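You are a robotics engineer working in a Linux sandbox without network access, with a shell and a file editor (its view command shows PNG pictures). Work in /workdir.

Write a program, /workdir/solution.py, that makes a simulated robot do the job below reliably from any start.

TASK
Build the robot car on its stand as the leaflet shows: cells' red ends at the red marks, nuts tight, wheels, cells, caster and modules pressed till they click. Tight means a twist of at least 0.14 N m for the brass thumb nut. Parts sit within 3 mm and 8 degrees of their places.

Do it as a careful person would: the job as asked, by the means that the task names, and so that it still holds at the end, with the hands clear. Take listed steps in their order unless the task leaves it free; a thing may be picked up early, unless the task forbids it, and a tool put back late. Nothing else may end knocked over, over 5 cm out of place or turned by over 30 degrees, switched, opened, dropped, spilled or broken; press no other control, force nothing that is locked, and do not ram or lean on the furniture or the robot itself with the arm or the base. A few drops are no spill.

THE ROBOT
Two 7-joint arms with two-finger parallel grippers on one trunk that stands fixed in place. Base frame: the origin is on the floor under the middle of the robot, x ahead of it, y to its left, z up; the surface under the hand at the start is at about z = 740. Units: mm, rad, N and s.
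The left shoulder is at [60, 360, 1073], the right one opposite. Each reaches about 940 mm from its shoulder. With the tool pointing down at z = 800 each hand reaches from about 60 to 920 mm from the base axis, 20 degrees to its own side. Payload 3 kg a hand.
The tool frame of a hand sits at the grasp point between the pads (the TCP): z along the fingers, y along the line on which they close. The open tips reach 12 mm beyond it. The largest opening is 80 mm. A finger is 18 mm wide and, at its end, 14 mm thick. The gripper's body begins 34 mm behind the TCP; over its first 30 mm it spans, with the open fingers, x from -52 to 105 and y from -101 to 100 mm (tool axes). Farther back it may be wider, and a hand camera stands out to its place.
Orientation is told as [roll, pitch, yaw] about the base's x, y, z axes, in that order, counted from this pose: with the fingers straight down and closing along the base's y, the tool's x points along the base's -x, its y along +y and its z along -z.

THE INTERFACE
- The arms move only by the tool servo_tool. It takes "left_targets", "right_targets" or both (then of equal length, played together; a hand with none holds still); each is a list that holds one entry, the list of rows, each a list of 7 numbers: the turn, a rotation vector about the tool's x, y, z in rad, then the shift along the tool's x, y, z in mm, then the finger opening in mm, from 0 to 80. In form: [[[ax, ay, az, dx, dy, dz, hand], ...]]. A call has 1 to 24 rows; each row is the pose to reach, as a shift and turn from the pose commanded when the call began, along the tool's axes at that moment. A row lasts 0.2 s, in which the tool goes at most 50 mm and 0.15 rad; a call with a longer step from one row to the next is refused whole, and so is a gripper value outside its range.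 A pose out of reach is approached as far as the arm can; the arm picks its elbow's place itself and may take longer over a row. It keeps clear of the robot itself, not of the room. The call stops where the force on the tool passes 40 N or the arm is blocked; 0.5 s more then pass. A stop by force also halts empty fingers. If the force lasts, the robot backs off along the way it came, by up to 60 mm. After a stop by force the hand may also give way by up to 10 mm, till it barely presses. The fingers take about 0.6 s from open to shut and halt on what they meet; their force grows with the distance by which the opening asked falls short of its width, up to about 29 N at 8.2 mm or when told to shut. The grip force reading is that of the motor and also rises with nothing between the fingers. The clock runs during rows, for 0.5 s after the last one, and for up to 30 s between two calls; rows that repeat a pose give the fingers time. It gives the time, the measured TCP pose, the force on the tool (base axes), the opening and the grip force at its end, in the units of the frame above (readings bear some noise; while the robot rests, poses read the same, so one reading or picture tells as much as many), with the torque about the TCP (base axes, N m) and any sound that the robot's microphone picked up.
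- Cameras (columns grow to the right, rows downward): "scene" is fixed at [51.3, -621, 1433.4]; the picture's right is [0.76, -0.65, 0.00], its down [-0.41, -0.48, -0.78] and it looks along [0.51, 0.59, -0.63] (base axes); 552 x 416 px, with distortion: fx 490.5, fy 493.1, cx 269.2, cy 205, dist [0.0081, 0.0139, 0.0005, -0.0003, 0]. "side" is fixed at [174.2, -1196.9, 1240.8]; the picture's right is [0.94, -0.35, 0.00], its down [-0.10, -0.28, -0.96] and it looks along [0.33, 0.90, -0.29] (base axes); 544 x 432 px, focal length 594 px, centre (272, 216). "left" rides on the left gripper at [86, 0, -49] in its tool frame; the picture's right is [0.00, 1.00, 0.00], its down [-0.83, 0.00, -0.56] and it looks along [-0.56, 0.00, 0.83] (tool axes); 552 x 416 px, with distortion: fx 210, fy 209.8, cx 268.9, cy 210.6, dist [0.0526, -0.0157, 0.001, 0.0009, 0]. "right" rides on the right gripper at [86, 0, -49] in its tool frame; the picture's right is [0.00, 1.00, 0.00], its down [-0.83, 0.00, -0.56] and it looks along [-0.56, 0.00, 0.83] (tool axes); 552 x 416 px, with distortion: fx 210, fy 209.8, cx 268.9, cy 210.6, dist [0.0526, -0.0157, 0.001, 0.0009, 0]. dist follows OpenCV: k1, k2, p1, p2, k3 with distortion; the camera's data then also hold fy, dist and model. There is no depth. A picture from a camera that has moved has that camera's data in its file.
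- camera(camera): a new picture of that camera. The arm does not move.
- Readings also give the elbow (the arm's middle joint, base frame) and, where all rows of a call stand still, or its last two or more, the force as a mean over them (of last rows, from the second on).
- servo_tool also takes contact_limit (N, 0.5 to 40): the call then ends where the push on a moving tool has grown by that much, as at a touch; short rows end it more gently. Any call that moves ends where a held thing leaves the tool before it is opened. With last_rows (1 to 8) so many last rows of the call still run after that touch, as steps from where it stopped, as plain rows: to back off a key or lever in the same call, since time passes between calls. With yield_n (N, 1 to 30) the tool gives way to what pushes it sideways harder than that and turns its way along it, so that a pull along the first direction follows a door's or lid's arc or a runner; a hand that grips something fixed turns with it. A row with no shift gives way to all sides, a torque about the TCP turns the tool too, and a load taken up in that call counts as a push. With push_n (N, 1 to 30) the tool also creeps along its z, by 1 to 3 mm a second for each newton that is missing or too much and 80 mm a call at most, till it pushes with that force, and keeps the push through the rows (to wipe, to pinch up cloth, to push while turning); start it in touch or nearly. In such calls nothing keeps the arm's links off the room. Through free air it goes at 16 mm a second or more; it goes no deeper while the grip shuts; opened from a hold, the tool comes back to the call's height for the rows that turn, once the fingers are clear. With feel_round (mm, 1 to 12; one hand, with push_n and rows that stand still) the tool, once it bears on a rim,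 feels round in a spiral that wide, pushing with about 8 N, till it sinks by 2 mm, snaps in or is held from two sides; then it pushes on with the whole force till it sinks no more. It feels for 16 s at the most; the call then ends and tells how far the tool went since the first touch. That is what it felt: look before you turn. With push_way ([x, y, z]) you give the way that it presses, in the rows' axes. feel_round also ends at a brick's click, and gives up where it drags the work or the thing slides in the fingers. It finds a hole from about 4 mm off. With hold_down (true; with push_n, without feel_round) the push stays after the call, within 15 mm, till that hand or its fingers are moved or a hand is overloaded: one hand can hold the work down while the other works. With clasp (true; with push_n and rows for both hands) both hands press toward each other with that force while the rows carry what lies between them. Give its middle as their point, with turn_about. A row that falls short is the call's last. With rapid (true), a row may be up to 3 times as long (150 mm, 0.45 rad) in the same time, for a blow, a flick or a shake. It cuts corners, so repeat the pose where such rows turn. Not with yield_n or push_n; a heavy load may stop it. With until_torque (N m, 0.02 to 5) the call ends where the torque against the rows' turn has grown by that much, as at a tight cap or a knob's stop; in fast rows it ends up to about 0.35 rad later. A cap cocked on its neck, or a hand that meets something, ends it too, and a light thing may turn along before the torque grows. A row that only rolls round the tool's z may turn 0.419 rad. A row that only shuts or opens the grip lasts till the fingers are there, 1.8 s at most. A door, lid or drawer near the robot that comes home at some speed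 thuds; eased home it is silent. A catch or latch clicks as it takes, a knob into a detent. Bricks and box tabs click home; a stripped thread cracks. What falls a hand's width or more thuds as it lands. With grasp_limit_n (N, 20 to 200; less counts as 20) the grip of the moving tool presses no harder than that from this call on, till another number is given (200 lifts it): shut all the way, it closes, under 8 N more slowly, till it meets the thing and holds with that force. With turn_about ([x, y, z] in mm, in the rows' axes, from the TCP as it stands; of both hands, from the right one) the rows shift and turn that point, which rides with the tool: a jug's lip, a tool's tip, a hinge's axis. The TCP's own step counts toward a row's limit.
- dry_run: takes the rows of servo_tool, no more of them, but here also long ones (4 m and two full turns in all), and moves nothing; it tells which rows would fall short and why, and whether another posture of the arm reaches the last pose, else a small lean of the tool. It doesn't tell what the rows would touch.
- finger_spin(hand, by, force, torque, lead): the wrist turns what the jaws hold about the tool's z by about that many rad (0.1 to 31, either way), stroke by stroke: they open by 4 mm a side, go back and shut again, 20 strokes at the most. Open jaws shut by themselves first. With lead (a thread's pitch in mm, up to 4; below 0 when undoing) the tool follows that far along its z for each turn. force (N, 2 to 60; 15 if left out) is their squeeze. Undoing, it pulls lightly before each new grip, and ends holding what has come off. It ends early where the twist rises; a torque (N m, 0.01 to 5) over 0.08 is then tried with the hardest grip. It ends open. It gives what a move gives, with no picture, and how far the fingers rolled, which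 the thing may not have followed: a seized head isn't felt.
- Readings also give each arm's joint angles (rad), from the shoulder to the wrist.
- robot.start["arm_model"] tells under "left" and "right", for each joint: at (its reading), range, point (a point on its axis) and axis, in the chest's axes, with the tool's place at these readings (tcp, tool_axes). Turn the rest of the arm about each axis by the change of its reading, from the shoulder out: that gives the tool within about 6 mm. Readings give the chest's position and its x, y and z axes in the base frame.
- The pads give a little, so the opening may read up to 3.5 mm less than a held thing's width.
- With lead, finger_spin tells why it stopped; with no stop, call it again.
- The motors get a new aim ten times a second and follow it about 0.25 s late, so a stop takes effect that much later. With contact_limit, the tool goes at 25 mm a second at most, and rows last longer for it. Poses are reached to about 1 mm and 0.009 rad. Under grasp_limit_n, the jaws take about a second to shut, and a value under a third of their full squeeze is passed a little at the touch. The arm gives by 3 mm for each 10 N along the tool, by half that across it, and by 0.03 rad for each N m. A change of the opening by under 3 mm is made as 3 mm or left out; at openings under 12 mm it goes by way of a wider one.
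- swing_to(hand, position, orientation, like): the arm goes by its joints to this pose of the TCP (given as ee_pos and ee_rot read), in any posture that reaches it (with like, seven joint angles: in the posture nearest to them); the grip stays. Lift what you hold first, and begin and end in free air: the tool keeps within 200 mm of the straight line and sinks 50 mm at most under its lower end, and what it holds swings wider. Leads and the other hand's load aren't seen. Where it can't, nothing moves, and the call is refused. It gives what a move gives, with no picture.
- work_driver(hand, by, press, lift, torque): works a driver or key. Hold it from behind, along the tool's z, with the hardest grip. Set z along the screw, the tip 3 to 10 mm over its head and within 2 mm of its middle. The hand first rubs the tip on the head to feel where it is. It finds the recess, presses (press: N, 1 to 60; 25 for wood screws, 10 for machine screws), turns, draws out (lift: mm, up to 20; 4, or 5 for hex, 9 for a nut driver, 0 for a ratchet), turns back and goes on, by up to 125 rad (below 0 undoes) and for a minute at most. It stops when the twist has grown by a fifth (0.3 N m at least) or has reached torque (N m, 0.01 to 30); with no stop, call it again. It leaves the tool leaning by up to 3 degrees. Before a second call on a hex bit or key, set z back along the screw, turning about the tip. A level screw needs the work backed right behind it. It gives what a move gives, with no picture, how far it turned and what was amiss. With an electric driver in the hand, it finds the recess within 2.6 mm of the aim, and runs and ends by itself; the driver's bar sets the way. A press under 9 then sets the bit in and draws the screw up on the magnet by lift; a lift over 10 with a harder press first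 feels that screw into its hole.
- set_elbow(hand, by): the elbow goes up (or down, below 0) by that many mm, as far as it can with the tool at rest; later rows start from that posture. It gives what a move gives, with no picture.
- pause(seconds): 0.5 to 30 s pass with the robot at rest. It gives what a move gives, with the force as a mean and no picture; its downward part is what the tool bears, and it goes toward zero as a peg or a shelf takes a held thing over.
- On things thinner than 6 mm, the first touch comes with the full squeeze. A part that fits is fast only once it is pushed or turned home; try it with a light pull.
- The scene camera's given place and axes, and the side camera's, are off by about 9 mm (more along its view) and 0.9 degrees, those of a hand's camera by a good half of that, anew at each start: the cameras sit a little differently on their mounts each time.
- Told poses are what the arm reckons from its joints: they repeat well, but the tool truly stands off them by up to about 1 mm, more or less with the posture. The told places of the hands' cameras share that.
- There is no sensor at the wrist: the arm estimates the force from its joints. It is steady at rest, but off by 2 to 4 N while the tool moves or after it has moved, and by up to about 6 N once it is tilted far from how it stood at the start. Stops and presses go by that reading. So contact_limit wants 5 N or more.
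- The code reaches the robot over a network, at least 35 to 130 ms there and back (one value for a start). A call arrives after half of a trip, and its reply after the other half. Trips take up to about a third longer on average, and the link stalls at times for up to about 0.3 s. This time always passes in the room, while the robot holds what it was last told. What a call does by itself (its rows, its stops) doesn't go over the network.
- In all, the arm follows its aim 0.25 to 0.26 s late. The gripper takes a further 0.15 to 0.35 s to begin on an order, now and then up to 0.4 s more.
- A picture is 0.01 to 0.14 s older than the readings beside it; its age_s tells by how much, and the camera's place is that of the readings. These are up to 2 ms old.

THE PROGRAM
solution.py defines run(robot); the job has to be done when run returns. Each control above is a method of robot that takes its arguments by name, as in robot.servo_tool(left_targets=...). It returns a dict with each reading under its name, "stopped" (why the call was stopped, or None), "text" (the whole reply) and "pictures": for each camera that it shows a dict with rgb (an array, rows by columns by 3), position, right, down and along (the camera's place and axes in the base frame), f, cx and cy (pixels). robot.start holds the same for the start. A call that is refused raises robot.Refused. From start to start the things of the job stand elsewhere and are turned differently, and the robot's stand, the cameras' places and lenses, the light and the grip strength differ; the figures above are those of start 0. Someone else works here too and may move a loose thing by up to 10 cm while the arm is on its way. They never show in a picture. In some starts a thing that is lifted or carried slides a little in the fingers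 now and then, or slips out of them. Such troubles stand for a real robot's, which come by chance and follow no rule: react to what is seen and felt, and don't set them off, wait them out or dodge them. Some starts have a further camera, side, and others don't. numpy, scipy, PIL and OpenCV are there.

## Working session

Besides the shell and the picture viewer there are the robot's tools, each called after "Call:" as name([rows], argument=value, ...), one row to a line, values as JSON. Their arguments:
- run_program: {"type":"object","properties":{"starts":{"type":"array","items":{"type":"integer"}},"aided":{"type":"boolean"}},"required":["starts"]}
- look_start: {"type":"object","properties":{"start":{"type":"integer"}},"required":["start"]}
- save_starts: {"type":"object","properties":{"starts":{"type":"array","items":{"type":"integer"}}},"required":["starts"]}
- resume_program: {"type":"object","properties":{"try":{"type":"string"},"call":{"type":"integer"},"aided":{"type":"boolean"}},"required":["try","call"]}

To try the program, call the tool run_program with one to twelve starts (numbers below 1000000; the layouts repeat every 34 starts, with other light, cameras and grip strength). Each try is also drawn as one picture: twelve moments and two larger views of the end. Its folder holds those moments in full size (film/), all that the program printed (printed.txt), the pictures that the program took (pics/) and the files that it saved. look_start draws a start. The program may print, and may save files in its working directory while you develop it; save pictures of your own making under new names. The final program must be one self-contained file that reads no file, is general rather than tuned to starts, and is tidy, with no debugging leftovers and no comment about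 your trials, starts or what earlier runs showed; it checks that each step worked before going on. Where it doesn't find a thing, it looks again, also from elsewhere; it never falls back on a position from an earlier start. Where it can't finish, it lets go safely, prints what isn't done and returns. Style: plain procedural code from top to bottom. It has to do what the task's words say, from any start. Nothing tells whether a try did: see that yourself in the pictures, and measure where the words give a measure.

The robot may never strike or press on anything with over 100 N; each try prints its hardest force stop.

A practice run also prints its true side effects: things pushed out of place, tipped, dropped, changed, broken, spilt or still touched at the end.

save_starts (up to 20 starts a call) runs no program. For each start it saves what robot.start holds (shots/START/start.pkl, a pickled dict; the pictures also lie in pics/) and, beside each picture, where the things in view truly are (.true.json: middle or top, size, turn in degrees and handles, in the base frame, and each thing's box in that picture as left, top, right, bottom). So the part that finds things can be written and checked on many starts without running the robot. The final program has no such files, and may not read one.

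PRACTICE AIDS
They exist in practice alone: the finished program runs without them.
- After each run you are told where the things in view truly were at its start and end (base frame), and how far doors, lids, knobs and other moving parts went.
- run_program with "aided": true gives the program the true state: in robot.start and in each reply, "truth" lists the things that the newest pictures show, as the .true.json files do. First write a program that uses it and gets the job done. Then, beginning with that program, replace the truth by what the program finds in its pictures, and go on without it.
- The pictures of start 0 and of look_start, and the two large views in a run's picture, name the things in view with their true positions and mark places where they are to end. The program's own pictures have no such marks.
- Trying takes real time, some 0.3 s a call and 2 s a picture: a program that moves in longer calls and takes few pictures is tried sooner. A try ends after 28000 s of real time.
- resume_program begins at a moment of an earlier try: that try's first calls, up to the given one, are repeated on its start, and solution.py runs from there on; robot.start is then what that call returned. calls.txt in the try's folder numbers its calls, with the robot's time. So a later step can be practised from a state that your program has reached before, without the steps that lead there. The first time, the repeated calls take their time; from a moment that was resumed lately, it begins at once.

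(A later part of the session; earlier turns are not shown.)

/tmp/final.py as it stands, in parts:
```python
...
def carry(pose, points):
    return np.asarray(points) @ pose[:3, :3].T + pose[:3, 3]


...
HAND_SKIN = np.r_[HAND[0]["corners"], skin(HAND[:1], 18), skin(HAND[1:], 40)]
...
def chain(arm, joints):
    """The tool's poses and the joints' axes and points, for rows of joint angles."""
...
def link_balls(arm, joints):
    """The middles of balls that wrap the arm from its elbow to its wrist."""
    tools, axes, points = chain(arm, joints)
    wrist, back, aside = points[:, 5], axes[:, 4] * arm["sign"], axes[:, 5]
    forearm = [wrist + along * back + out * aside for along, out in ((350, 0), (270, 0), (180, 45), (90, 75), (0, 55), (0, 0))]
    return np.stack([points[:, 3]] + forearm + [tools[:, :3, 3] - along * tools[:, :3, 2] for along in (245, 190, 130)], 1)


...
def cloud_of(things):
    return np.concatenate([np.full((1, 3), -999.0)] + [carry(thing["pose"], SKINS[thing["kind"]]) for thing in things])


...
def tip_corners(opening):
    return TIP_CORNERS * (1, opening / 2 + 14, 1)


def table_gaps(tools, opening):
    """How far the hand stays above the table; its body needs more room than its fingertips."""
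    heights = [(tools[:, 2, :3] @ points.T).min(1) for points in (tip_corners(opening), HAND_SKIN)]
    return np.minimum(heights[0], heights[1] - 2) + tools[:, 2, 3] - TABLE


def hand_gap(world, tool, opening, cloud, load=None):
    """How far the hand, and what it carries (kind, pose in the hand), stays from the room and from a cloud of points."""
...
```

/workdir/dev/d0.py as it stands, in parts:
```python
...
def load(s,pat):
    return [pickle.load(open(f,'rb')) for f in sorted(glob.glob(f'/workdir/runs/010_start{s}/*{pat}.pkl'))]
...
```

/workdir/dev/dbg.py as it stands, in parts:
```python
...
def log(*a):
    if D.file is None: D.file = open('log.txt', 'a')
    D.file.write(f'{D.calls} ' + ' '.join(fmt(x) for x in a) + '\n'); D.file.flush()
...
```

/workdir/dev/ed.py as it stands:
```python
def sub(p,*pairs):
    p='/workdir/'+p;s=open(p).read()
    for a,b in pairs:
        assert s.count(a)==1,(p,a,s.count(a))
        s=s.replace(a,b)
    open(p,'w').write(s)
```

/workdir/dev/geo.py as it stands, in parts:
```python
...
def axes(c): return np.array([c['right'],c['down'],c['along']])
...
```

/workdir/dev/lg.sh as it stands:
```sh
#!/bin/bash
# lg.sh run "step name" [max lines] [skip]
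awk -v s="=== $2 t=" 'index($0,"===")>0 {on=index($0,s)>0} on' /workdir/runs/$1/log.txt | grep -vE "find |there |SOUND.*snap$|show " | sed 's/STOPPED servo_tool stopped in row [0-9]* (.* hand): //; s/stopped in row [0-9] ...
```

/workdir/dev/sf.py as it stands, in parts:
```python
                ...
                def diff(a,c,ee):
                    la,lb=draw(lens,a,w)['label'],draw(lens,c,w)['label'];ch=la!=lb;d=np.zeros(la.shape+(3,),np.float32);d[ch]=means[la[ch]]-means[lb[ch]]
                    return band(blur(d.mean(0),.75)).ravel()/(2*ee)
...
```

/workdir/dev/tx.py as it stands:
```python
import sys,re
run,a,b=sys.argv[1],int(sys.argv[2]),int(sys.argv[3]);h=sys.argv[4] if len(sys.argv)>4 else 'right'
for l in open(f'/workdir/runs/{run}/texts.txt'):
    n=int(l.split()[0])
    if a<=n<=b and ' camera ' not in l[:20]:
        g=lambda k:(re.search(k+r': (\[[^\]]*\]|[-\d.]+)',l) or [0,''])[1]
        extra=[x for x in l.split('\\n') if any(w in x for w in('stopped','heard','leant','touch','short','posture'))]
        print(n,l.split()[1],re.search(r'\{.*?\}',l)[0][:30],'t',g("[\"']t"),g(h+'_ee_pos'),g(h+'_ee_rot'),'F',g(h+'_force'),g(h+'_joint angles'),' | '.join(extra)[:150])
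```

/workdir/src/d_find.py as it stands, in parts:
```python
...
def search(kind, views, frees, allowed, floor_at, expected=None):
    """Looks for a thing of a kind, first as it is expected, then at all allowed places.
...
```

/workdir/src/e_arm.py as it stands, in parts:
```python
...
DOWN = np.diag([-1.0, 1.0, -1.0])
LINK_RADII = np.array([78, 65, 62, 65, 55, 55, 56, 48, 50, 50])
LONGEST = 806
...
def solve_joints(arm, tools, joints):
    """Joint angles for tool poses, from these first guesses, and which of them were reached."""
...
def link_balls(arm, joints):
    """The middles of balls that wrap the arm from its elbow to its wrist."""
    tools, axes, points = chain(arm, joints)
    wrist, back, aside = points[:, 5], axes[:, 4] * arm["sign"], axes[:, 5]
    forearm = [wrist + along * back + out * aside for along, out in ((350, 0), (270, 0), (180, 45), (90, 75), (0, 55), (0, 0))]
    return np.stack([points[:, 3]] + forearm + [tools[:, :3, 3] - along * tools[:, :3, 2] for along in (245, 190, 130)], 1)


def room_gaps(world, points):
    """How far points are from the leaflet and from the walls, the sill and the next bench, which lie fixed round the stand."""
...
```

```bash
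cd /workdir; dev/lg.sh 026_start58 "front nut" 34; grep -c REFUSED runs/026*/log.txt | tr '\n' ' '; grep -n -o "^[0-9]* [a-z_]* \|passed its limit[^\\]*" runs/026_start55/texts.txt | grep -B1 "passed" | head; grep -l "hardest" runs/026*/texts.txt; grep -h -o "hardest[^\\]*" runs/026*/texts.txt | sort | uniq -c
```

```text
564 === front nut t=826 cpu=111 real=1130
564 PLAN fit right  lean -7>-7 w 21.3 cost 10 (822.1 -90.2 740.0) (674.7 -69.2 793.7)
574 base 0.82 [0.4 0 -0.6 | 0 0.2 -0.1] (725.1 -69.0 789.6)
581 found [-1.2 1.7 -0.5 | 6.5 4.5 0.0]
581 SETBACK it lies otherwise than thought
582 PLAN set right ASKEW lean -14>-14 w 21.3 cost 14 (823.7 -88.9 739.5) (474.1 75.4 740.8)
589 found [-1.9 1.3 -0.2 | 5.2 6.2 0]
589 SETBACK it lies otherwise than thought
590 PLAN fit right  lean -7>-7 w 21.3 cost 10 (822.2 -90.4 739.0) (675.1 -69.1 793.3)
597 base 0.82 [-0.1 -0.2 -0.2 | 0 0 0] (725.0 -69.3 789.4)
604 found [-1.5 1.7 0.3 | 7.9 4.9 0]
604 SETBACK it lies otherwise than thought
605 PLAN set right  lean 7>-6 w 21.3 cost 11 (823.8 -88.8 739.3) (475.0 75.0 740.0)
612 found [-2.1 1.7 0.3 | 6.3 6.9 0.0]
612 SETBACK it lies otherwise than thought
613 PLAN fit right  lean -7>-7 w 21.3 cost 11 (821.6 -90.5 739.2) (675.0 -69.3 793.1)
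620 base 0.80 [0 -0.1 0 | 0 0 -0.1] (725.0 -69.3 789.4)
627 found [-1.6 1.8 -0.2 | 6.2 5.7 0]
627 SETBACK it lies otherwise than thought
628 PLAN fit right  lean -8>0 w 21.3 cost 12 (823.4 -88.8 738.9) (675.0 -69.3 793.1)
635 base 0.80 [0.3 0 0.5 | 0.1 0.1 0.1] (725.2 -69.3 789.9)
643 found [0 0.2 0.1 | 0.2 1.2 0]
645 hover [0.5 -0.1 0.1 | -1.1 -1.4 0.0]
647 down [-0.4 -0.4 0.2 | 0.2 -0.1 -0.3] (-1.2 0 2.7)
648 shut 20.00 21.30 [-0.4 -0.4 0.2 | 0.2 -0.1 -0.3] (-1.5 0 2.7)
650 first 0.50 [-0.8 -0.1 -0.4 | 0 -3.4 0.0]
655 load 0.70 px 0.51 [-1.1 0.1 0.5 | -0.4 -1.3 0] tight [-0.1 0 -1.0 | -0.3 -2.9 0.0]
657 load 0.67 px 0.27 [-0.6 0 0.4 | -0.5 -0.7 0] tight [-0.1 -0.1 -0.9 | -0.2 -2.4 0.0]
657 base 0.79 [-0.1 0 -0.5 | 0 0.1 0.0] (725.2 -69.3 789.4)
658 aim [0 -0.1 0.4 | 0 -0.2 0.2] (-0.7 -1.4 0.1)
659 in (0.3 -0.3 5.2) (-0.8 0.1 2.3)
664 spin None 20.59 (-0.3 -1.4 -1.5)
665 spin None 15.71 (0.3 -1.6 -2.8)
666 STOPPED finger_spin the twist at the wrist rose to the torque asked for
runs/026_start49/log.txt:4 runs/026_start51/log.txt:2 runs/026_start52/log.txt:2 runs/026_start53/log.txt:1 runs/026_start54/log.txt:1 runs/026_start55/log.txt:0 runs/026_start56/log.txt:0 runs/026_start57/log.txt:7 runs/026_start58/log.txt:3 runs/026_start59/log.txt:1 875:875 servo_tool 
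875:passed its limit at 40 N (the readings are from after the stop); the commanded pose is now the measured one"
runs/026_start49/texts.txt
runs/026_start55/texts.txt
runs/026_start58/texts.txt
     17 hardest at 40 N
    527 hardest at 40 N"
    243 hardest at 40 N'
   1072 hardest press of base, trunk or arm so far: 48 N
```

```bash
cd /workdir; grep -n "^8[5-8][0-9] " runs/026_start55/log.txt | cut -d: -f2- | sed 's/-0\.0/0/g; s/0\.0 /0 /g'| cut -c1-160; python dev/tx.py 026_start55 871 878 left;  python dev/tx.py 026_start55 874 876 right; awk '/=== front nut/{on=1} /=== rear nut/{on=0} on&&/show/' runs/026_start58/log.txt | tr '\n' ';'
```

```text
852 aim [0.1 -0.7 -0.2 | -0.2 0 -0.5] (-1.7 0.5 -2.2)
853 in (-0.5 0.1 3.8) (-0.8 -0.2 -1.8)
854 STOPPED servo_tool stopped in row 7 (left hand): it sank and bears again, or is held from two sides; the commanded pose is now the measured one
854 feel (-1.1 0.8 1.6) (-0.5 1.5 -0.2)
855   press 5 (0.5 -0.1 -0.2) (-1.8 2.3 5.0) 17.50
856   press 9 (0.5 0 -0.2) (-1.9 2.2 8.6) 17.50
857   press 13 (0.4 0 -0.3) (-1.0 2.6 13.1) 17.50
858 SOUND heard: snap
858   press 17 (0.2 0 -1.6) (-2.4 3.1 17.3) 17.50
859   eased (0.1 0 -1.5) (1.2 -0.5 1.0)
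862 DONE radio
862 === buzzer t=1656 cpu=145 real=2318
862 PLAN set right  lean 32>-52 w 13.6 cost 7 (382.5 -140.2 746.9) (461.0 -195.0 740.7)
871 find buzzer 1.02
871 found [0.8 -0.3 0.7 | -0.6 1.6 0]
873 there 1.15 1.00
873 hover [0.8 -0.4 0.8 | -0.8 1.7 0]
873 show 86
875 down [-0.4 0.4 -0.8 | -0.2 0.1 0] (0.1 1.2 1.5)
876 shut 13.30 13.60 [-0.5 0.5 -0.6 | -0.2 0.1 0] (0 1.2 1.4)
878 first 0.80 [1.5 0 0.3 | 0.1 11.8 -0.2]
878 show 87
882 load 0.84 px 0.60 [0.2 0 -0.4 | 0.2 -1.9 -0.1] tight [0 -0.1 -0.6 | 0 -0.1 0.0]
884 set (0.2 0.3 0.6) (1.4 0.9 3.4)
888 laid [460.2 -194.8 740 | 0 0 -90.2]
888 find buzzer 1.04
888 rests [461.4 -194.8 740 | 0 0 -90.4] loose True
888 show 88
888 PLAN fit left  lean 0>0 w 13.6 cost 4 (461.4 -194.8 740.0) (673.2 -10.7 794.2)
871 servo_tool {} t 1671.4 [330.3, 329.8, 1080.0] [0.0, -0.002, -0.002] F [-1.0, -0.3, -1.2] [0.017, -0.946, 0.082, 2.824, 0.07, 1.262, 0.042] 
872 servo_tool {} t 1673.0 [330.2, 330.0, 1080.0] [0.0, -0.002, -0.002] F [-0.2, 0.0, -0.7] [0.017, -0.946, 0.082, 2.824, 0.07, 1.262, 0.042] 
874 servo_tool {} t 1674.2 [330.2, 329.9, 1080.0] [0.0, -0.002, -0.002] F [-0.4, 0.0, -0.7] [0.017, -0.946, 0.082, 2.824, 0.07, 1.262, 0.042] 
875 servo_tool {'contact_limit': 7} t 1676.1 [330.3, 329.9, 1080.0] [0.0, -0.002, -0.002] F [0.6, -0.2, -0.3] [0.017, -0.946, 0.082, 2.824, 0.07, 1.262, 0.042] stopped in row 6 (right hand): the force on the tool passed its limit at 40 N (the readings are from after the stop); the commanded pose is now the me
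876 servo_tool {} t 1677.8 [330.2, 329.9, 1080.0] [0.0, -0.002, -0.002] F [0.3, -0.2, -0.3] [0.017, -0.946, 0.082, 2.824, 0.07, 1.262, 0.042] 
877 servo_tool {} t 1679.0 [330.2, 329.9, 1080.0] [0.0, -0.002, -0.002] F [-0.1, 0.2, -0.1] [0.017, -0.946, 0.082, 2.824, 0.07, 1.262, 0.042] 
874 servo_tool {} t 1674.2 [388.9, -155.7, 770.7] [0.005, -0.543, 1.862] F [1.5, 1.8, 0.8] [0.113, 0.344, 0.349, 2.606, 1.286, 0.44, -2.667] 
875 servo_tool {'contact_limit': 7} t 1676.1 [387.8, -155.9, 755.5] [0.005, -0.543, 1.871] F [0.1, 1.2, 1.5] [0.11, 0.4, 0.353, 2.583, 1.318, 0.419, -2.723] stopped in row 6 (right hand): the force on the tool passed its limit at 40 N (the readings are from after the stop); the commanded pose is now the me
876 servo_tool {} t 1677.8 [387.6, -155.8, 755.4] [0.005, -0.543, 1.871] F [0.0, 1.2, 1.4] [0.11, 0.4, 0.353, 2.583, 1.318, 0.417, -2.723] 
581 show 56;589 show 57;604 show 58;612 show 59;627 show 60;645 show 61;650 show 62;657 show 63;657 show 64;
```

```bash
cd /workdir/dev; export OMP_NUM_THREADS=1 OPENBLAS_NUM_THREADS=1; cat > t54.py <<'E'
from d0 import *
w,t,c=pickle.load(open('/workdir/runs/026_start55/world_0862.pk','rb'))
arm=w['arms']['right']
j=np.array([[0.11, 0.4, 0.353, 2.583, 1.318, 0.419, -2.723]]);T=chain(arm,j)[0][0]
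print(T[:3,3],table_gaps(T[None],21.6),carry(T,tip_corners(21.6))[:,2].min(),carry(T,HAND_SKIN).min(0))
print(link_balls(arm,j)[0].round())
for t in w['things']:
    if t['state']=='loose': print(t['kind'],t['pose'][:3,3].round(),hand_gap(w,T,21.6,cloud_of([t])))
print(w['car']['pose'][:3,3])
E
python t54.py; ls ../runs/026_start55/film; python sv.py 026_start55 86 -z 2 -m 200 -raw;  cp ../v/s.png ../v/s1.png; python sv.py 026_start58 56 57 60 61 -z 5 -m 10
```

```text
[ 387.24 -155.26  755.54] [1.85] 741.8514976104223 [ 293.09 -279.99  751.2 ]
[[ 250. -310. 1334.]
 [ 328. -271. 1315.]
 [ 337. -255. 1238.]
 [ 381. -210. 1159.]
 [ 413. -175. 1078.]
 [ 408. -169.  986.]
 [ 365. -202.  974.]
 [ 426. -276.  965.]
 [ 418. -249.  918.]
 [ 408. -219.  867.]]
driver [ 746. -252.  740.] 20
sonar [ 589. -198.  748.] 20
lamp [782. -71. 746.] 20
lamp [489. -68. 746.] 20
buzzer [ 383. -140.  747.] 3.61802329300831
[676.25  29.13 767.61]
00_0s.png
01_69s.png
02_116s.png
03_188s.png
04_293s.png
05_448s.png
06_722s.png
07_983s.png
08_1233s.png
09_1518s.png
10_1872s.png
11_2200s.png
```

View /workdir/v/s.png

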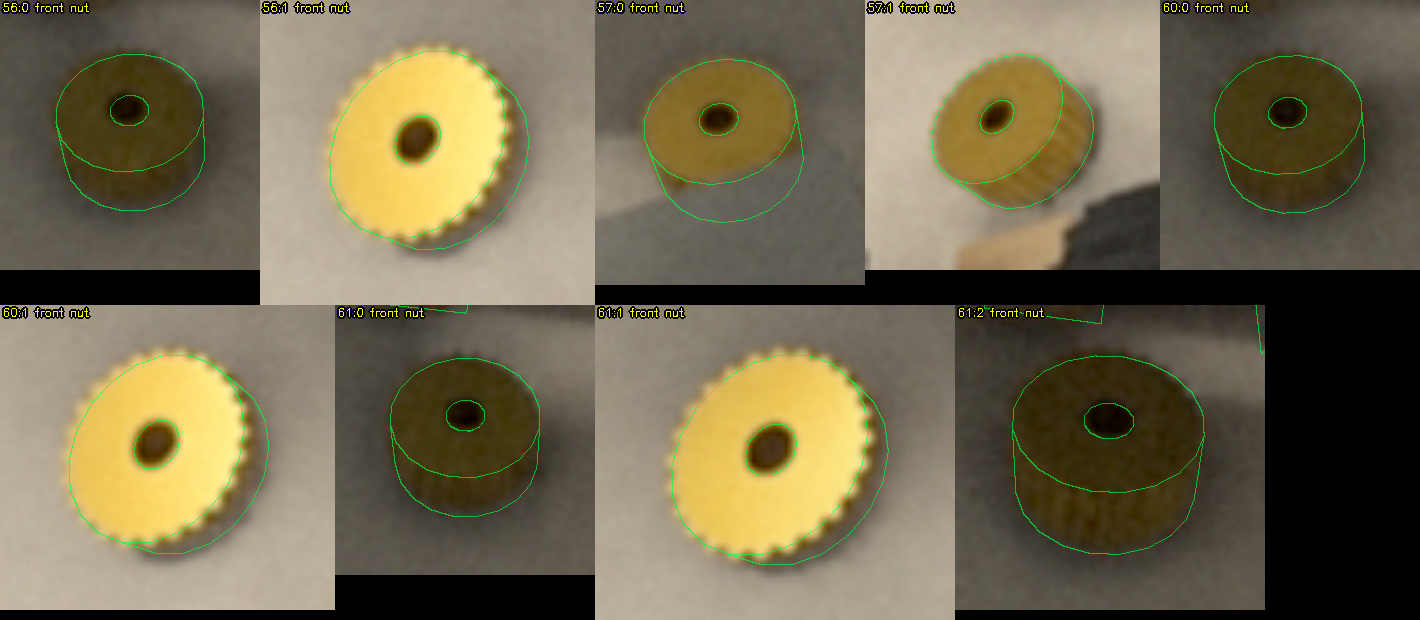

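```bash
cd /workdir/dev; export OMP_NUM_THREADS=1 OPENBLAS_NUM_THREADS=1; python - <<'E'
from ed import sub
sub('src/e_arm.py',
("LINK_RADII = np.array([78, 65, 62, 65, 55, 55, 56, 48, 50, 50])","LINK_RADII = np.array([62, 58, 58, 65, 62, 65, 55, 55, 56, 48, 50, 50])"),
("""    return np.stack([points[:, 3]] + forearm + [""","""    elbow = [arm["points"][0] - 285 * arm["sign"] * axes[:, 2], points[:, 3] + 56 * axes[:, 3], points[:, 3] - 56 * axes[:, 3]]
    return np.stack(elbow + forearm + ["""))
E
cat > t55.py <<'E'
from d0 import *
import re
for run in sorted(glob.glob('/workdir/runs/026_start*')):
    w,t,c=pickle.load(open(sorted(glob.glob(run+'/world_*.pk'))[1],'rb'))
    out=[]
    for h in('left','right'):
        arm=w['arms'][h];J=[];K=[]
        for l in open(run+'/texts.txt'):
            m=re.search(h+r'_joint angles: (\[[^\]]*\])',l)
            if m: J.append(json.loads(m[1]));K.append(l.split()[1])
        J=np.array(J);B=link_balls(arm,J);g=(room_gaps(w,B)-LINK_RADII).min(1)
        T,_,P=chain(arm,J);s=np.array([k=='servo_tool' for k in K[1:]])&(np.abs(np.diff(J,axis=0)).max(1)>.02)
        Q=solve_joints(arm,T[1:][s],J[:-1][s])[0];e=np.linalg.norm(chain(arm,Q)[2][:,3]-P[1:][s,3],axis=1)
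        out.append(f'{h} gap {np.sort(g)[[0,5,30]].round()} err {np.percentile(e,[50,95,100]).round()}')
    print(run[-2:],w['car']['pose'][:2,3].round(),*out)
for h in('left','right'):
    arm=w['arms'][h];print(link_balls(arm,arm['at'][None])[0][:4].round().tolist(),chain(arm,arm['at'][None])[2][0,:4].round().tolist())
E
python t55.py
```

```text
49 [676. -69.] left gap [-10.  16.  27.] err [1. 2. 6.] right gap [45. 64. 88.] err [ 1.  3. 15.]
51 [676. -69.] left gap [1. 1. 1.] err [ 1.  3. 12.] right gap [47. 51. 80.] err [1. 3. 6.]
52 [726. -19.] left gap [31. 34. 51.] err [ 1.  4. 29.] right gap [ 58.  91. 116.] err [1. 3. 4.]
53 [728.  30.] left gap [55. 59. 97.] err [ 1.  2. 23.] right gap [ 50.  78. 102.] err [1. 3. 4.]
54 [674.  30.] left gap [ 66.  75. 101.] err [1. 3. 5.] right gap [14. 51. 83.] err [ 1.  4. 10.]
55 [677.  30.] left gap [ 40.  67. 103.] err [1. 2. 5.] right gap [ 59.  71. 109.] err [1. 3. 5.]
56 [677. -21.] left gap [42. 64. 85.] err [ 1.  3. 12.] right gap [ 53.  80. 115.] err [1. 3. 5.]
57 [675.  30.] left gap [ 46.  47. 131.] err [0. 2. 7.] right gap [ 81.  83. 139.] err [0. 3. 5.]
58 [725. -70.] left gap [28. 31. 31.] err [1. 3. 5.] right gap [ 56.  76. 107.] err [ 1.  3. 10.]
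59 [776. -71.] left gap [28. 29. 29.] err [ 1.  4. 21.] right gap [ 49.  90. 116.] err [ 1. 57. 59.]
[[134.0, 343.0, 1348.0], [235.0, 368.0, 1354.0], [199.0, 262.0, 1357.0], [279.0, 296.0, 1417.0]] [[60.0, 360.0, 1073.0], [60.0, 360.0, 1073.0], [142.0, 341.0, 1378.0], [217.0, 315.0, 1356.0]]
[[54.0, -360.0, 1358.0], [133.0, -301.0, 1391.0], [138.0, -413.0, 1391.0], [211.0, -354.0, 1438.0]] [[60.0, -360.0, 1073.0], [60.0, -360.0, 1073.0], [53.0, -360.0, 1389.0], [136.0, -357.0, 1391.0]]
```

```bash
cd /workdir/dev; export OMP_NUM_THREADS=1 OPENBLAS_NUM_THREADS=1; cat > t56.py <<'E'
from d0 import *
import re
for run in ['/workdir/runs/026_start%d'%s for s in (49,51,59)]:
    w,t,c=pickle.load(open(sorted(glob.glob(run+'/world_*.pk'))[1],'rb'))
    arm=w['arms']['left'];J=[];K=[]
    for l in open(run+'/texts.txt'):
        m=re.search('left_joint angles: (\\[[^\\]]*\\])',l)
        if m: J.append(json.loads(m[1]));K.append(int(l.split()[0]))
    J=np.array(J);B=link_balls(arm,J);g=(room_gaps(w,B)-LINK_RADII).min(1)
    print(run[-2:],[(k,int(x)) for k,x in zip(K,g) if x<29][:50])
    print([(k,int(x)) for k,x in zip(K,g) if k<32 and k>15])
E
python t56.py
```

```text
49 [(1, 26), (2, 26), (3, 26), (4, 26), (6, 26), (7, 26), (9, 26), (10, 26), (12, 25), (13, 26), (15, 25), (16, 25), (18, 25), (19, 25), (42, 16), (43, 16), (47, 14), (48, -9), (49, -5), (50, -5), (51, 9), (264, 28), (466, 27), (467, 27), (468, 27), (469, 27), (471, 27), (473, 27), (474, 27), (475, 27), (476, 27), (478, 27), (480, 27), (481, 27), (483, 27), (484, 27), (485, 27), (486, 27), (488, 27), (489, 27), (490, 27), (492, 27), (494, 27), (495, 27), (496, 27), (497, 27), (498, 27), (499, 27), (500, 27), (501, 27)]
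[(16, 25), (18, 25), (19, 25), (20, 57), (21, 57), (23, 77), (24, 77), (26, 79), (27, 79), (29, 65), (30, 64)]
51 [(1, 3), (2, 4), (3, 4), (4, 4), (6, 4), (7, 4), (9, 4), (10, 4), (12, 4), (13, 4), (15, 4), (16, 4), (18, 4), (19, 4), (288, 1), (289, 2), (290, 2), (291, 2), (293, 2), (295, 2), (296, 2), (297, 2), (298, 2), (300, 2), (302, 2), (303, 2), (305, 2), (306, 2), (307, 2), (308, 2), (310, 2), (311, 2), (312, 2), (314, 2), (316, 2), (317, 2), (318, 2), (319, 2), (320, 2), (321, 2), (322, 2), (323, 2), (324, 2), (325, 2), (327, 2), (329, 2), (330, 2), (331, 2), (408, 4), (409, 5)]
[(16, 4), (18, 4), (19, 4), (20, 58), (21, 58), (23, 76), (24, 76), (26, 79), (27, 79), (29, 64), (30, 65)]
59 [(1, 28), (2, 28), (3, 28), (4, 28), (6, 28), (7, 28), (9, 28), (10, 28), (12, 28), (13, 28), (15, 28), (16, 28), (18, 28), (19, 28), (425, 28), (426, 28), (427, 28), (428, 28), (429, 28), (431, 28), (433, 28), (434, 28), (435, 28), (436, 28), (438, 28), (440, 28), (441, 28), (443, 28), (444, 28), (445, 28), (446, 28), (448, 28), (449, 28), (450, 28), (451, 28), (453, 28), (454, 28), (456, 28), (457, 28), (458, 28), (459, 28), (460, 28), (461, 28), (462, 28), (463, 28), (464, 28), (465, 28), (466, 28), (467, 28), (468, 28)]
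[(16, 28), (18, 28), (19, 28), (20, 57), (21, 57), (23, 75), (24, 76), (26, 78), (27, 78), (29, 63), (30, 63)]
```

```bash
cd /workdir; for s in 49 51 52 53 54 56 57 59; do echo "== $s"; awk '/===/{st=$3" "$4} /SETBACK|REFUSED|ASKEW [0-9]|NO PLAN|shove/{ $0=substr($0,1,70); print st": "$0}' runs/026_start$s/log.txt | sed 's/SETBACK //; s/t=[0-9]*//; s/swing_to it found no way there; nothing moved//' | grep -v "has been moved" | tr '\n' ';'; echo; done
```

```text
== 49
caster : 48 the hand was stopped on its way;caster : 57 it is not where it was;left cell: 259 it lies otherwise than thought;right cell: 362 it has slid in the fingers;servo : 789 REFUSED ;servo : 792 REFUSED ;servo : 795 no clear way for the arm;servo : 804 REFUSED ;servo : 807 REFUSED ;left lamp: 1155 ASKEW 0.75 (1.0 -1.0);sonar : 1327 it lies otherwise than thought;sonar : 1334 it lies otherwise than thought;
== 51
left motor: 233 it is not where it was;radio : 690 it lies otherwise than thought;radio : 727 it lies otherwise than thought;radio : 734 it lies otherwise than thought;buzzer : 896 it would not go in;left lamp: 1014 ASKEW 0.73 (1.6 0.1);right lamp: 1102 REFUSED ;right lamp: 1105 REFUSED ;sonar : 1247 ASKEW 0.77 (0.5 1.7);
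== 52
prepare : 50 the fingers met something;prepare : 71 the fingers did not take it as planned;prepare : 96 the fingers did not take it as planned;prepare : 120 the fingers did not take it as planned;left motor: 384 it has slid in the fingers;servo : 763 REFUSED ;radio : 876 it slipped out of the fingers;buzzer : 1024 REFUSED ;left lamp: 1169 ASKEW 0.73 (1.0 -0.6);
== 53
prepare : 67 it lies otherwise than thought;prepare : 74 it lies otherwise than thought;prepare : 109 it lies otherwise than thought;caster : 136 REFUSED ;caster : 145 it lies otherwise than thought;right motor: 387 it is not where it was;radio : 854 it lies otherwise than thought;
== 54
prepare : 38 it lies otherwise than thought;caster : 81 it is not where it was;left wheel: 364 it lies otherwise than thought;radio : 760 it lies otherwise than thought;radio : 767 it lies otherwise than thought;radio : 774 it lies otherwise than thought;right lamp: 1029 REFUSED ;sonar : 1170 it slipped out of the fingers;sonar : 1196 the fingers did not take it as planned;sonar : 1217 the fingers did not take it as planned;
== 56
left lamp: 870 it has slid in the fingers;sonar : 1163 it would not go in;sonar : 1273 it would not go in;sonar : 1322 ASKEW 0.81 (1.1 1.4);sonar : 1322 no hand can get there;
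== 57
left cell: 184 it has slid in the fingers;right motor: 377 it slipped out of the fingers;right motor: 467 no clear way for the arm;right motor: 545 REFUSED ;right motor: 548 REFUSED ;right motor: 551 REFUSED ;right motor: 554 REFUSED ;right motor: 557 REFUSED ;right motor: 560 REFUSED ;right motor: 563 no clear way for the arm;radio : 1127 it would not go in;sonar : 1453 REFUSED ;
== 59
radio : 888 REFUSED ;radio : 891 it slipped out of the fingers;
```

```bash
cd /workdir; W=130 dev/lg.sh 026_start56 sonar 200 | grep -v "found\|hover\|down \|first\|eased\|laid\|rests" | sed -n '1,75p'
```

```text
1046 === sonar t=1887 cpu=157 real=2540
1046 PLAN set right  lean 27>27 w 28.9 cost 4 (865.7 -338.3 748.3) (407.8 -87.5 748.3)
1059 shut 28.10 28.90 [-0.5 -0.2 0.2 | -0.5 0.4 -0.2] (-0.2 0.2 -0.8)
1066 load 0.73 px 0.82 [0.1 -0.1 0.3 | 0.1 0 -0.2] tight [0 0 -0.2 | 0.8 0 -0.4]
1068 set (-0.1 0.4 0.1) (3.5 -2.2 2.9)
1072 PLAN set left  lean 30>-57 w 44.9 cost 5 (408.7 -87.4 748.3) (413.3 -76.0 740.3)
1086 shut 44.30 44.90 [0.1 0 0 | 0 0.2 -0.1] (-4.1 0.8 1.3)
1093 load 0.72 px 1.77 [-2.0 -0.7 1.4 | 0.1 -1.3 0.0] tight [0 0 -0.3 | -0.2 0 -0.3]
1095 set (0.7 -0.3 -0.1) (-1.5 7.0 0.9)
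1099 PLAN fit left  lean -0>0 w 44.9 cost 1 (411.4 -74.0 740.0) (596.4 -19.7 822.1)
1106 base 0.79 [-0.1 -0.8 -0.4 | 0 -0.1 0.1] (674.9 -20.7 788.9)
1118 shut 44.30 44.90 [0.2 0.2 0.4 | -0.1 -0.2 0.1] (-2.8 1.5 0.8)
1124 load 0.78 px 0.42 [-1.3 0 0.9 | 0 0.1 0.0] tight [-0.1 -0.2 -0.3 | 0.4 -2.5 0.1]
1126 load 0.78 px 0.45 [-0.8 0 0.8 | 0.3 1.1 0.3] tight [-0.1 -0.3 -0.2 | 0.4 -2.1 0]
1126 base 0.76 [0.1 0.1 0.7 | 0 0.1 0] (675.0 -20.5 789.6)
1127 aim [0.3 -0.2 0.2 | 0 0.3 0] (-2.8 1.5 1.5)
1128 in (0 0.2 5.7) (-2.8 1.7 2.2)
1129 feel (3.0 3.0 4.9) (-2.2 -1.3 1.2)
1130 feel (12.9 -0.2 -1.4) (-9.9 6.7 10.1)
1131   press 5 (0.1 -0.5 0.1) (-6.1 4.6 3.7) 44.30
1132   press 9 (0.2 -0.5 0.1) (-8.0 5.6 9.4) 44.30
1133   press 13 (0.4 -0.5 0.0) (-9.9 5.2 12.9) 44.30
1134   press 17 (0.8 -0.3 -0.4) (-8.3 4.5 16.6) 44.30
1135   press 21 (1.1 -0.3 -0.8) (-5.2 3.6 20.9) 44.30
1136   press 25 (1.8 -0.3 -1.8) (-3.5 4.0 25.6) 44.30
1137   press 30 (3.7 -0.6 -5.4) (-1.7 2.4 27.9) 44.30
1146 load 0.55 px 10.82 [-2.7 0.6 7.7 | 0.3 -2.0 0.1] tight [-2.7 1.0 7.8 | 0.6 -2.6 0.3]
1146 base 0.77 [0.1 0.3 -0.3 | 0 0 0.3] (675.1 -20.2 789.2)
1149 aim [0.1 0.2 -0.4 | 0.1 0.5 0.3] (-4.7 2.5 -1.3)
1150 in (0 0.8 0.6) (-2.2 2.6 -0.4)
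1151   press 5 (0.1 0 -11.2) (-1.2 3.2 0.3) 44.30
1152   press 9 (0.3 -0.1 -13.8) (-3.7 5.7 8.3) 44.30
1154 feel (-5.9 3.1 -20.0) (-4.4 4.9 2.2)
1155   press 5 (0.3 -0.4 0.2) (-4.8 5.4 5.6) 44.30
1156   press 9 (0.3 -0.5 0.1) (-6.1 6.1 9.2) 44.30
1157   press 13 (0.1 -0.5 -0.1) (-6.7 4.6 12.1) 44.30
1158   press 17 (0.1 -0.5 -0.4) (-8.7 6.1 17.9) 44.30
1159   press 21 (-0.2 -0.6 -0.9) (-8.0 5.6 20.7) 44.30
1160   press 25 (-0.1 -0.7 -1.2) (-12.4 6.9 25.5) 44.30
1161   press 30 (-0.2 -0.8 -1.4) (-15.3 9.1 31.8) 44.30
1163 SETBACK it would not go in
1168 set (0.1 -0.1 -0.1) (-1.6 -1.1 0.8)
1179 PLAN set left  lean 32>-56 w 44.9 cost 5 (430.1 -65.8 746.0) (430 75.5 740.3)
1194 shut 43.70 44.90 [0.5 -0.1 -0.1 | -0.3 -0.2 0.1] (-0.4 6.2 2.1)
1203 load 0.68 px 0.40 [0.3 0 -0.2 | 0.1 -1.5 0.0] tight [0 0 -0.4 | 0.2 -0.2 0.0]
1205 set (0.1 0 0.2) (-4.2 1.3 1.0)
1209 PLAN fit left  lean 0>-1 w 44.9 cost 1 (429.9 76.0 740.0) (595.1 -20.7 822.3)
1217 base 0.76 [0.8 0.3 0 | 0 -0.1 -0.1] (675.9 -19.9 789.3)
1229 shut 44.30 44.90 [0.1 -0.1 0 | 0 0.2 -0.3] (-0.9 0.4 1.1)
1235 load 0.88 px 0.59 [-0.3 0 0.2 | -0.2 -2.3 0.0] tight [-0.1 -0.2 -0.2 | 0.1 -0.6 0.1]
1237 load 0.77 px 0.41 [-0.1 0 0.1 | 0.1 -1.6 0.3] tight [0 -0.2 -0.2 | 0.1 0.1 0.2]
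1237 base 0.75 [0.5 -0.1 0.1 | 0 0 -0.1] (676.4 -20.1 789.4)
1240 aim [-0.6 0.6 -0.3 | 0.2 0.1 -0.2] (-3.0 1.3 -0.7)
1241 in (-0.6 -0.3 6.7) (-2.6 1.5 0.1)
1242 feel (-0.1 -0.3 5.0) (6.7 0.5 8.4)
1243 feel (3.3 1.9 2.7) (-3.4 -4.9 11.1)
1244   press 5 (0.2 0.8 0.6) (-2.4 -4.6 5.1) 44.30
1245   press 9 (0.3 0 -0.1) (-1.4 -5.2 8.2) 44.30
1246   press 13 (0.8 0.1 -0.8) (-1.7 -4.4 13.0) 44.30
1247   press 17 (2.0 0 -1.8) (1.8 -3.9 15.0) 44.30
1248   press 21 (2.6 0.2 -2.6) (3.2 -3.6 20.5) 44.30
1249   press 25 (5.3 0.2 -6.8) (6.1 -3.3 22.4) 44.30
1250   press 30 (6.0 0.1 -8.6) (6.7 -2.3 28.5) 44.30
1259 load 0.56 px 12.16 [1.6 0.2 4.9 | -0.4 -8.5 0.5] tight [1.7 0.1 4.7 | -0.5 -10.7 0.4]
1259 base 0.71 [-1.2 1.3 0.4 | 0 0 0.0] (675.2 -18.8 789.8)
1260 aim [-0.4 0 -0.2 | -0.1 0 0] (-2.0 2.4 -0.6)
1261 in (-0.2 -0.6 0.1) (-1.4 2.7 -1.0)
1262   press 5 (-0.2 0 -12.7) (-1.4 3.5 1.8) 44.30
1264 feel (-5.6 0.5 -23.6) (-0.7 3.1 1.7)
1265   press 5 (0 -0.3 -0.1) (-1.6 4.3 5.5) 44.30
1266   press 9 (0 -0.4 -0.2) (-3.1 5.5 9.3) 44.30
1267   press 13 (0 -0.4 -0.2) (-5.5 5.0 13.2) 44.30
1268   press 17 (-0.1 -0.4 -0.3) (-4.3 4.3 16.6) 44.30
1269   press 21 (-0.1 -0.5 -0.4) (-6.0 6.0 22.0) 44.30
1270   press 25 (0.2 -0.5 -0.4) (-8.5 5.8 25.9) 44.30
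```

```bash
cd /workdir/dev; cat > t57.py <<'E'
import re,glob,sys,numpy as np,collections
np.set_printoptions(precision=1,suppress=True)
R=collections.defaultdict(list)
vec=lambda l:np.array([float(x) for x in re.search(r'\(([^)]*)\)',l)[1].split()])
for f in sorted(sum([glob.glob(f'/workdir/runs/{p}*/log.txt') for p in sys.argv[1:]],[])):
    step='';cur=None
    for l in open(f):
        w=l.split()
        if len(w)<2: continue
        if w[1]=='===': step=' '.join(w[2:-3])
        if w[1]=='PLAN': hand=w[3][0]
        if w[1]=='in': cur={'run':f.split('/')[3][-2:]+hand,'in':vec(l),'feel':[],'snap':False};R[step].append(cur)
        elif cur and w[1]=='feel': cur['feel'].append(vec(l))
        elif cur and 'snap' in l: cur['snap']=True
        elif w[1] in('DONE','SETBACK','aim','touch'): cur=None
for s,L in R.items():
    print(s,len(L),'in z',' '.join(f"{c['in'][1 if 'wheel' in s else 2]:.1f}" for c in L))
    for c in L:
        if c['feel']: print('    ',c['run'],c['in'],*c['feel'],'snap'*c['snap'])
E
python t57.py 026
```

```text
caster 10 in z 2.7 1.5 2.7 2.3 1.8 2.7 2.4 1.4 2.7 2.1
left cell 10 in z 7.1 7.0 7.1 6.3 6.9 6.5 6.8 5.9 7.1 8.5
     49l [0.6 0.7 7.1] [2.  0.2 4.2] 
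     51l [ 0.3 -0.3  7. ] [ 1.9 -0.   3.9] 
     52l [0.7 0.3 7.1] [-0.9 -0.4  3.2] 
     58l [-0.4 -0.   7.1] [-1.3  0.7  3.5] 
     59l [ 0.7 -0.1  8.5] [ 0.4 -0.9  5.2] 
right cell 10 in z 9.8 8.4 10.0 9.7 10.4 9.7 11.0 10.3 9.8 10.3
left motor 12 in z 4.1 4.1 22.2 4.1 4.6 3.4 3.1 19.7 17.0 3.3 3.7 3.8
     52l [ 0.6  0.1 22.2] [-3.2  0.9  7.5] 
     56l [-0.7  0.5 19.7] [-2.5 -0.2  6.6] 
     56l [-0.3 -0.1 17. ] [-2.9  1.5  1.8] 
right motor 10 in z 3.8 4.3 3.7 3.7 5.4 4.3 4.0 12.5 3.3 3.1
     57r [-0.  -0.3 12.5] [2.3 0.5 5.4] 
left wheel 10 in z -0.4 0.9 0.4 0.3 0.8 0.6 1.2 0.1 0.2 -0.0
right wheel 10 in z -0.5 -0.1 -0.8 0.4 -0.2 -0.0 0.7 0.1 -0.0 -0.4
deck 10 in z 0.6 0.6 0.4 1.0 0.4 0.6 1.3 0.7 0.3 0.4
front nut 10 in z 6.3 5.3 6.3 5.0 5.5 4.5 4.8 5.0 5.2 5.7
rear nut 10 in z 5.1 4.8 5.4 4.7 4.6 5.5 5.2 5.3 12.7 5.3
     58r [ 0.5  0.1 12.7] [-0.1  1.   5.2] 
servo 10 in z 2.6 1.8 2.5 7.9 2.5 2.8 4.5 4.7 1.7 1.6
     53l [-0.1  0.3  7.9] [ 4.  -0.4  4.5] [2.  1.1 4.2] snap
     56l [ 0.  -0.8  4.5] [-2.3  0.   1.8] snap
     57l [-0.5  0.3  4.7] [-1.2 -0.3  2.8] snap
controller 10 in z 3.3 2.1 3.9 2.2 1.2 1.6 1.6 1.6 1.4 1.5
     49r [0.  0.1 3.3] [-1.6 -0.4  2. ] snap
     52r [ 0.5 -0.2  3.9] [-1.8 -0.4  1.3] snap
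     54r [0.1 0.2 1.2] [ 4.6  0.6 -0.7] snap
radio 14 in z 1.5 1.4 1.4 2.0 3.9 4.0 4.3 3.8 1.7 4.2 8.8 1.2 1.0 1.8
     54l [ 0.  -0.3  3.9] [-1.8 -0.8  2. ] snap
     55r [ 0.2 -0.2  4. ] [0.3 0.  3.7] [-2.7 -1.7  4. ] 
     55r [-0.   0.5  4.3] [0.8 4.1 4. ] [0.9 8.1 0.9] 
     55l [-0.5  0.1  3.8] [-1.1  0.8  1.6] snap
     57r [ 0.3 -0.1  4.2] [0.5 0.1 2. ] [-0.3 -5.7  2.3] 
     57r [ 0.4 -0.3  8.8] [-2.6 -8.9  5. ] [ 2.8 -1.9  4.6] 
buzzer 12 in z 1.3 5.5 4.0 1.5 1.7 2.0 2.1 1.6 2.2 3.7 2.2 1.7
     51l [ 0.6 -0.3  5.5] [-2.6  0.2  4.9] [0.2 1.2 4.7] 
     51l [ 0.5 -0.1  4. ] [-7.8 -3.6  3.9] [-4.7 -3.1  4. ] 
     57l [ 0.1 -0.3  3.7] [ 1.5 -0.4  1.1] snap
left lamp 10 in z -0.0 0.9 3.0 6.0 0.9 1.0 1.3 1.2 1.3 1.4
     53l [ 0.9 -0.2  6. ] [ 2.  -0.6  2. ] snap
right lamp 10 in z 6.0 1.7 1.7 1.4 1.6 6.8 1.9 1.3 1.1 1.2
     49r [-0.2 -0.6  6. ] [-0.6 -2.3  1.2] snap
     55l [ 0.4 -0.2  6.8] [ 2.5 -1.5  2.9] snap
driver 10 in z 5.0 4.3 8.1 2.3 9.0 9.3 9.6 3.8 4.4 2.9
     52r [ 0.4 -0.   8.1] [1.3 1.8 2.7] snap
     54r [-0.3  0.5  9. ] [0.6 0.7 3.8] snap
     55r [-0.2  0.2  9.3] [-1.4 -0.5  3.7] snap
     56r [0.6 0.1 9.6] [0.2 0.2 3.6] snap
sonar 14 in z 0.4 0.5 1.7 1.4 4.3 0.9 5.7 0.6 6.7 0.1 1.7 1.6 0.7 5.0
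     54l [ 0.1 -0.3  4.3] [-1.7  0.2  1.7] snap
     56l [0.  0.2 5.7] [3.  3.  4.9] [12.9 -0.2 -1.4] 
     56l [-0.   0.8  0.6] [ -5.9   3.1 -20. ] 
     56l [-0.6 -0.3  6.7] [-0.1 -0.3  5. ] [3.3 1.9 2.7] 
     56l [-0.2 -0.6  0.1] [ -5.6   0.5 -23.6] 
     59l [ 0.8 -0.4  5. ] [ 1.8 -1.3  1.5] snap
```

```bash
cd /workdir; for x in "56 1126" "56 1237" ; do set -- $x; grep "^$2 show" runs/026_start$1/log.txt | tr '\n' ' '; done; echo; for x in "55 radio" "57 radio" "51 buzzer"; do set -- $x; awk -v s="=== $2" 'index($0,"===")>0 {on=index($0,s)>0} on' runs/026_start$1/log.txt | grep -B7 " in (" | grep -v "aim\|--" | cut -c1-130 | sed 's/-0\.0/0/g; s/0\.0 /0 /g' | head -14; done
```

```text
1126 show 114 1126 show 115 1237 show 124 1237 show 125 
759 show 76
763 load 0.92 px 0.42 [-0.2 0.1 0.1 | 0 -1.7 0.1] tight [0 -0.1 0 | 0.1 1.0 0.0]
765 load 0.80 px 6.71 [-3.9 -0.1 0.3 | 0.1 -12.9 -0.2] tight [-3.8 -0.2 0.1 | 0 -11.5 -0.2]
765 base 0.72 [0.1 0.1 1.0 | -0.1 0.2 0.1] (676.6 28.8 790.9)
765 show 77
765 show 78
769 in (0.2 -0.2 4.0) (0 0.6 0.9)
778   press 30 (0.9 1.1 -0.4) (0.1 1.6 28.5) 17.50
779   eased (0.2 -0.2 0.0) (3.4 2.0 1.9)
787 load 0.80 px 8.46 [-3.5 -0.2 -0.6 | 0 -15.0 -0.1] tight [-3.4 -0.3 -0.8 | 0 -13.2 0.1]
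787 base 0.76 [-0.6 0.8 -0.5 | 0.1 -0.1 1.3] (676.0 29.6 790.4)
787 show 79
787 show 80
791 in (0 0.5 4.3) (0.9 0.4 2.1)
1075 show 105
1080 load 0.93 px 0.71 [0.2 0 -0.2 | 0.1 -3.2 0.1] tight [0 -0.1 -0.1 | 0.4 0.4 0.1]
1082 load 0.77 px 3.98 [1.5 0 0.2 | 0.1 14.1 0.1] tight [1.4 -0.1 0.1 | 0.2 14.1 0.2]
1082 base 0.69 [0 0 0 | 0.1 -0.1 0.0] (674.8 30.4 789.5)
1082 show 106
1082 show 107
1086 in (0.3 -0.1 4.2) (0.2 1.6 0.4)
1103   press 30 (0.8 0.7 -1.4) (-3.2 2.8 29.4) 17.40
1104   eased (-0.2 -0.3 0.2) (3.5 3.6 1.3)
1112 load 0.79 px 0.97 [-1.0 0.1 0.1 | -0.5 1.6 0.2] tight [0 0 0 | -0.5 -2.3 0.2]
1112 base 0.22 [0.8 0.2 0.3 | 0 0.2 -0.2] (675.6 30.6 789.8)
1112 show 108
1112 show 109
1116 in (0.4 -0.3 8.8) (-0.6 1.4 1.9)
853 show 84
857 load 0.56 px 1.58 [-5.3 -0.1 2.7 | 0.6 -3.1 -0.3] tight [0 -0.1 0.2 | 0.1 0.7 -0.2]
859 load 0.63 px 1.73 [3.7 -0.6 -1.8 | 0.7 1.5 -0.5] tight [0 0 0 | -0.2 0.6 0]
859 base 0.70 [-0.1 0 0.7 | -0.1 0.2 0] (676.5 -70 789.9)
859 show 85
859 show 86
863 in (0.6 -0.3 5.5) (-0.1 -1.8 -0.1)
872   press 30 (-0.3 -0.8 -0.8) (-10.9 0.3 28.8) 12.70
873   eased (0.5 2.6 -0.3) (-1.1 -2.1 0.4)
881 load 0.74 px 2.40 [-3.5 0 1.0 | 0.1 -1.5 0] tight [-3.5 0 1.0 | 0.1 -0.5 0]
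881 base 0.57 [-0.2 1.9 -0.4 | 0.3 0.1 1.6] (676.3 -68.1 789.5)
881 show 87
881 show 88
885 in (0.5 -0.1 4.0) (-0.9 -0.9 -0.4)
```

```bash
cd /workdir/dev; export OMP_NUM_THREADS=1 OPENBLAS_NUM_THREADS=1; python sv.py 026_start55 76 78 80 026_start57/105 026_start57/107 026_start57/109 026_start51/84 026_start51/86 026_start51/88 026_start56/115 026_start56/125 -z 3 -m 26
```

```text
(no output)
```

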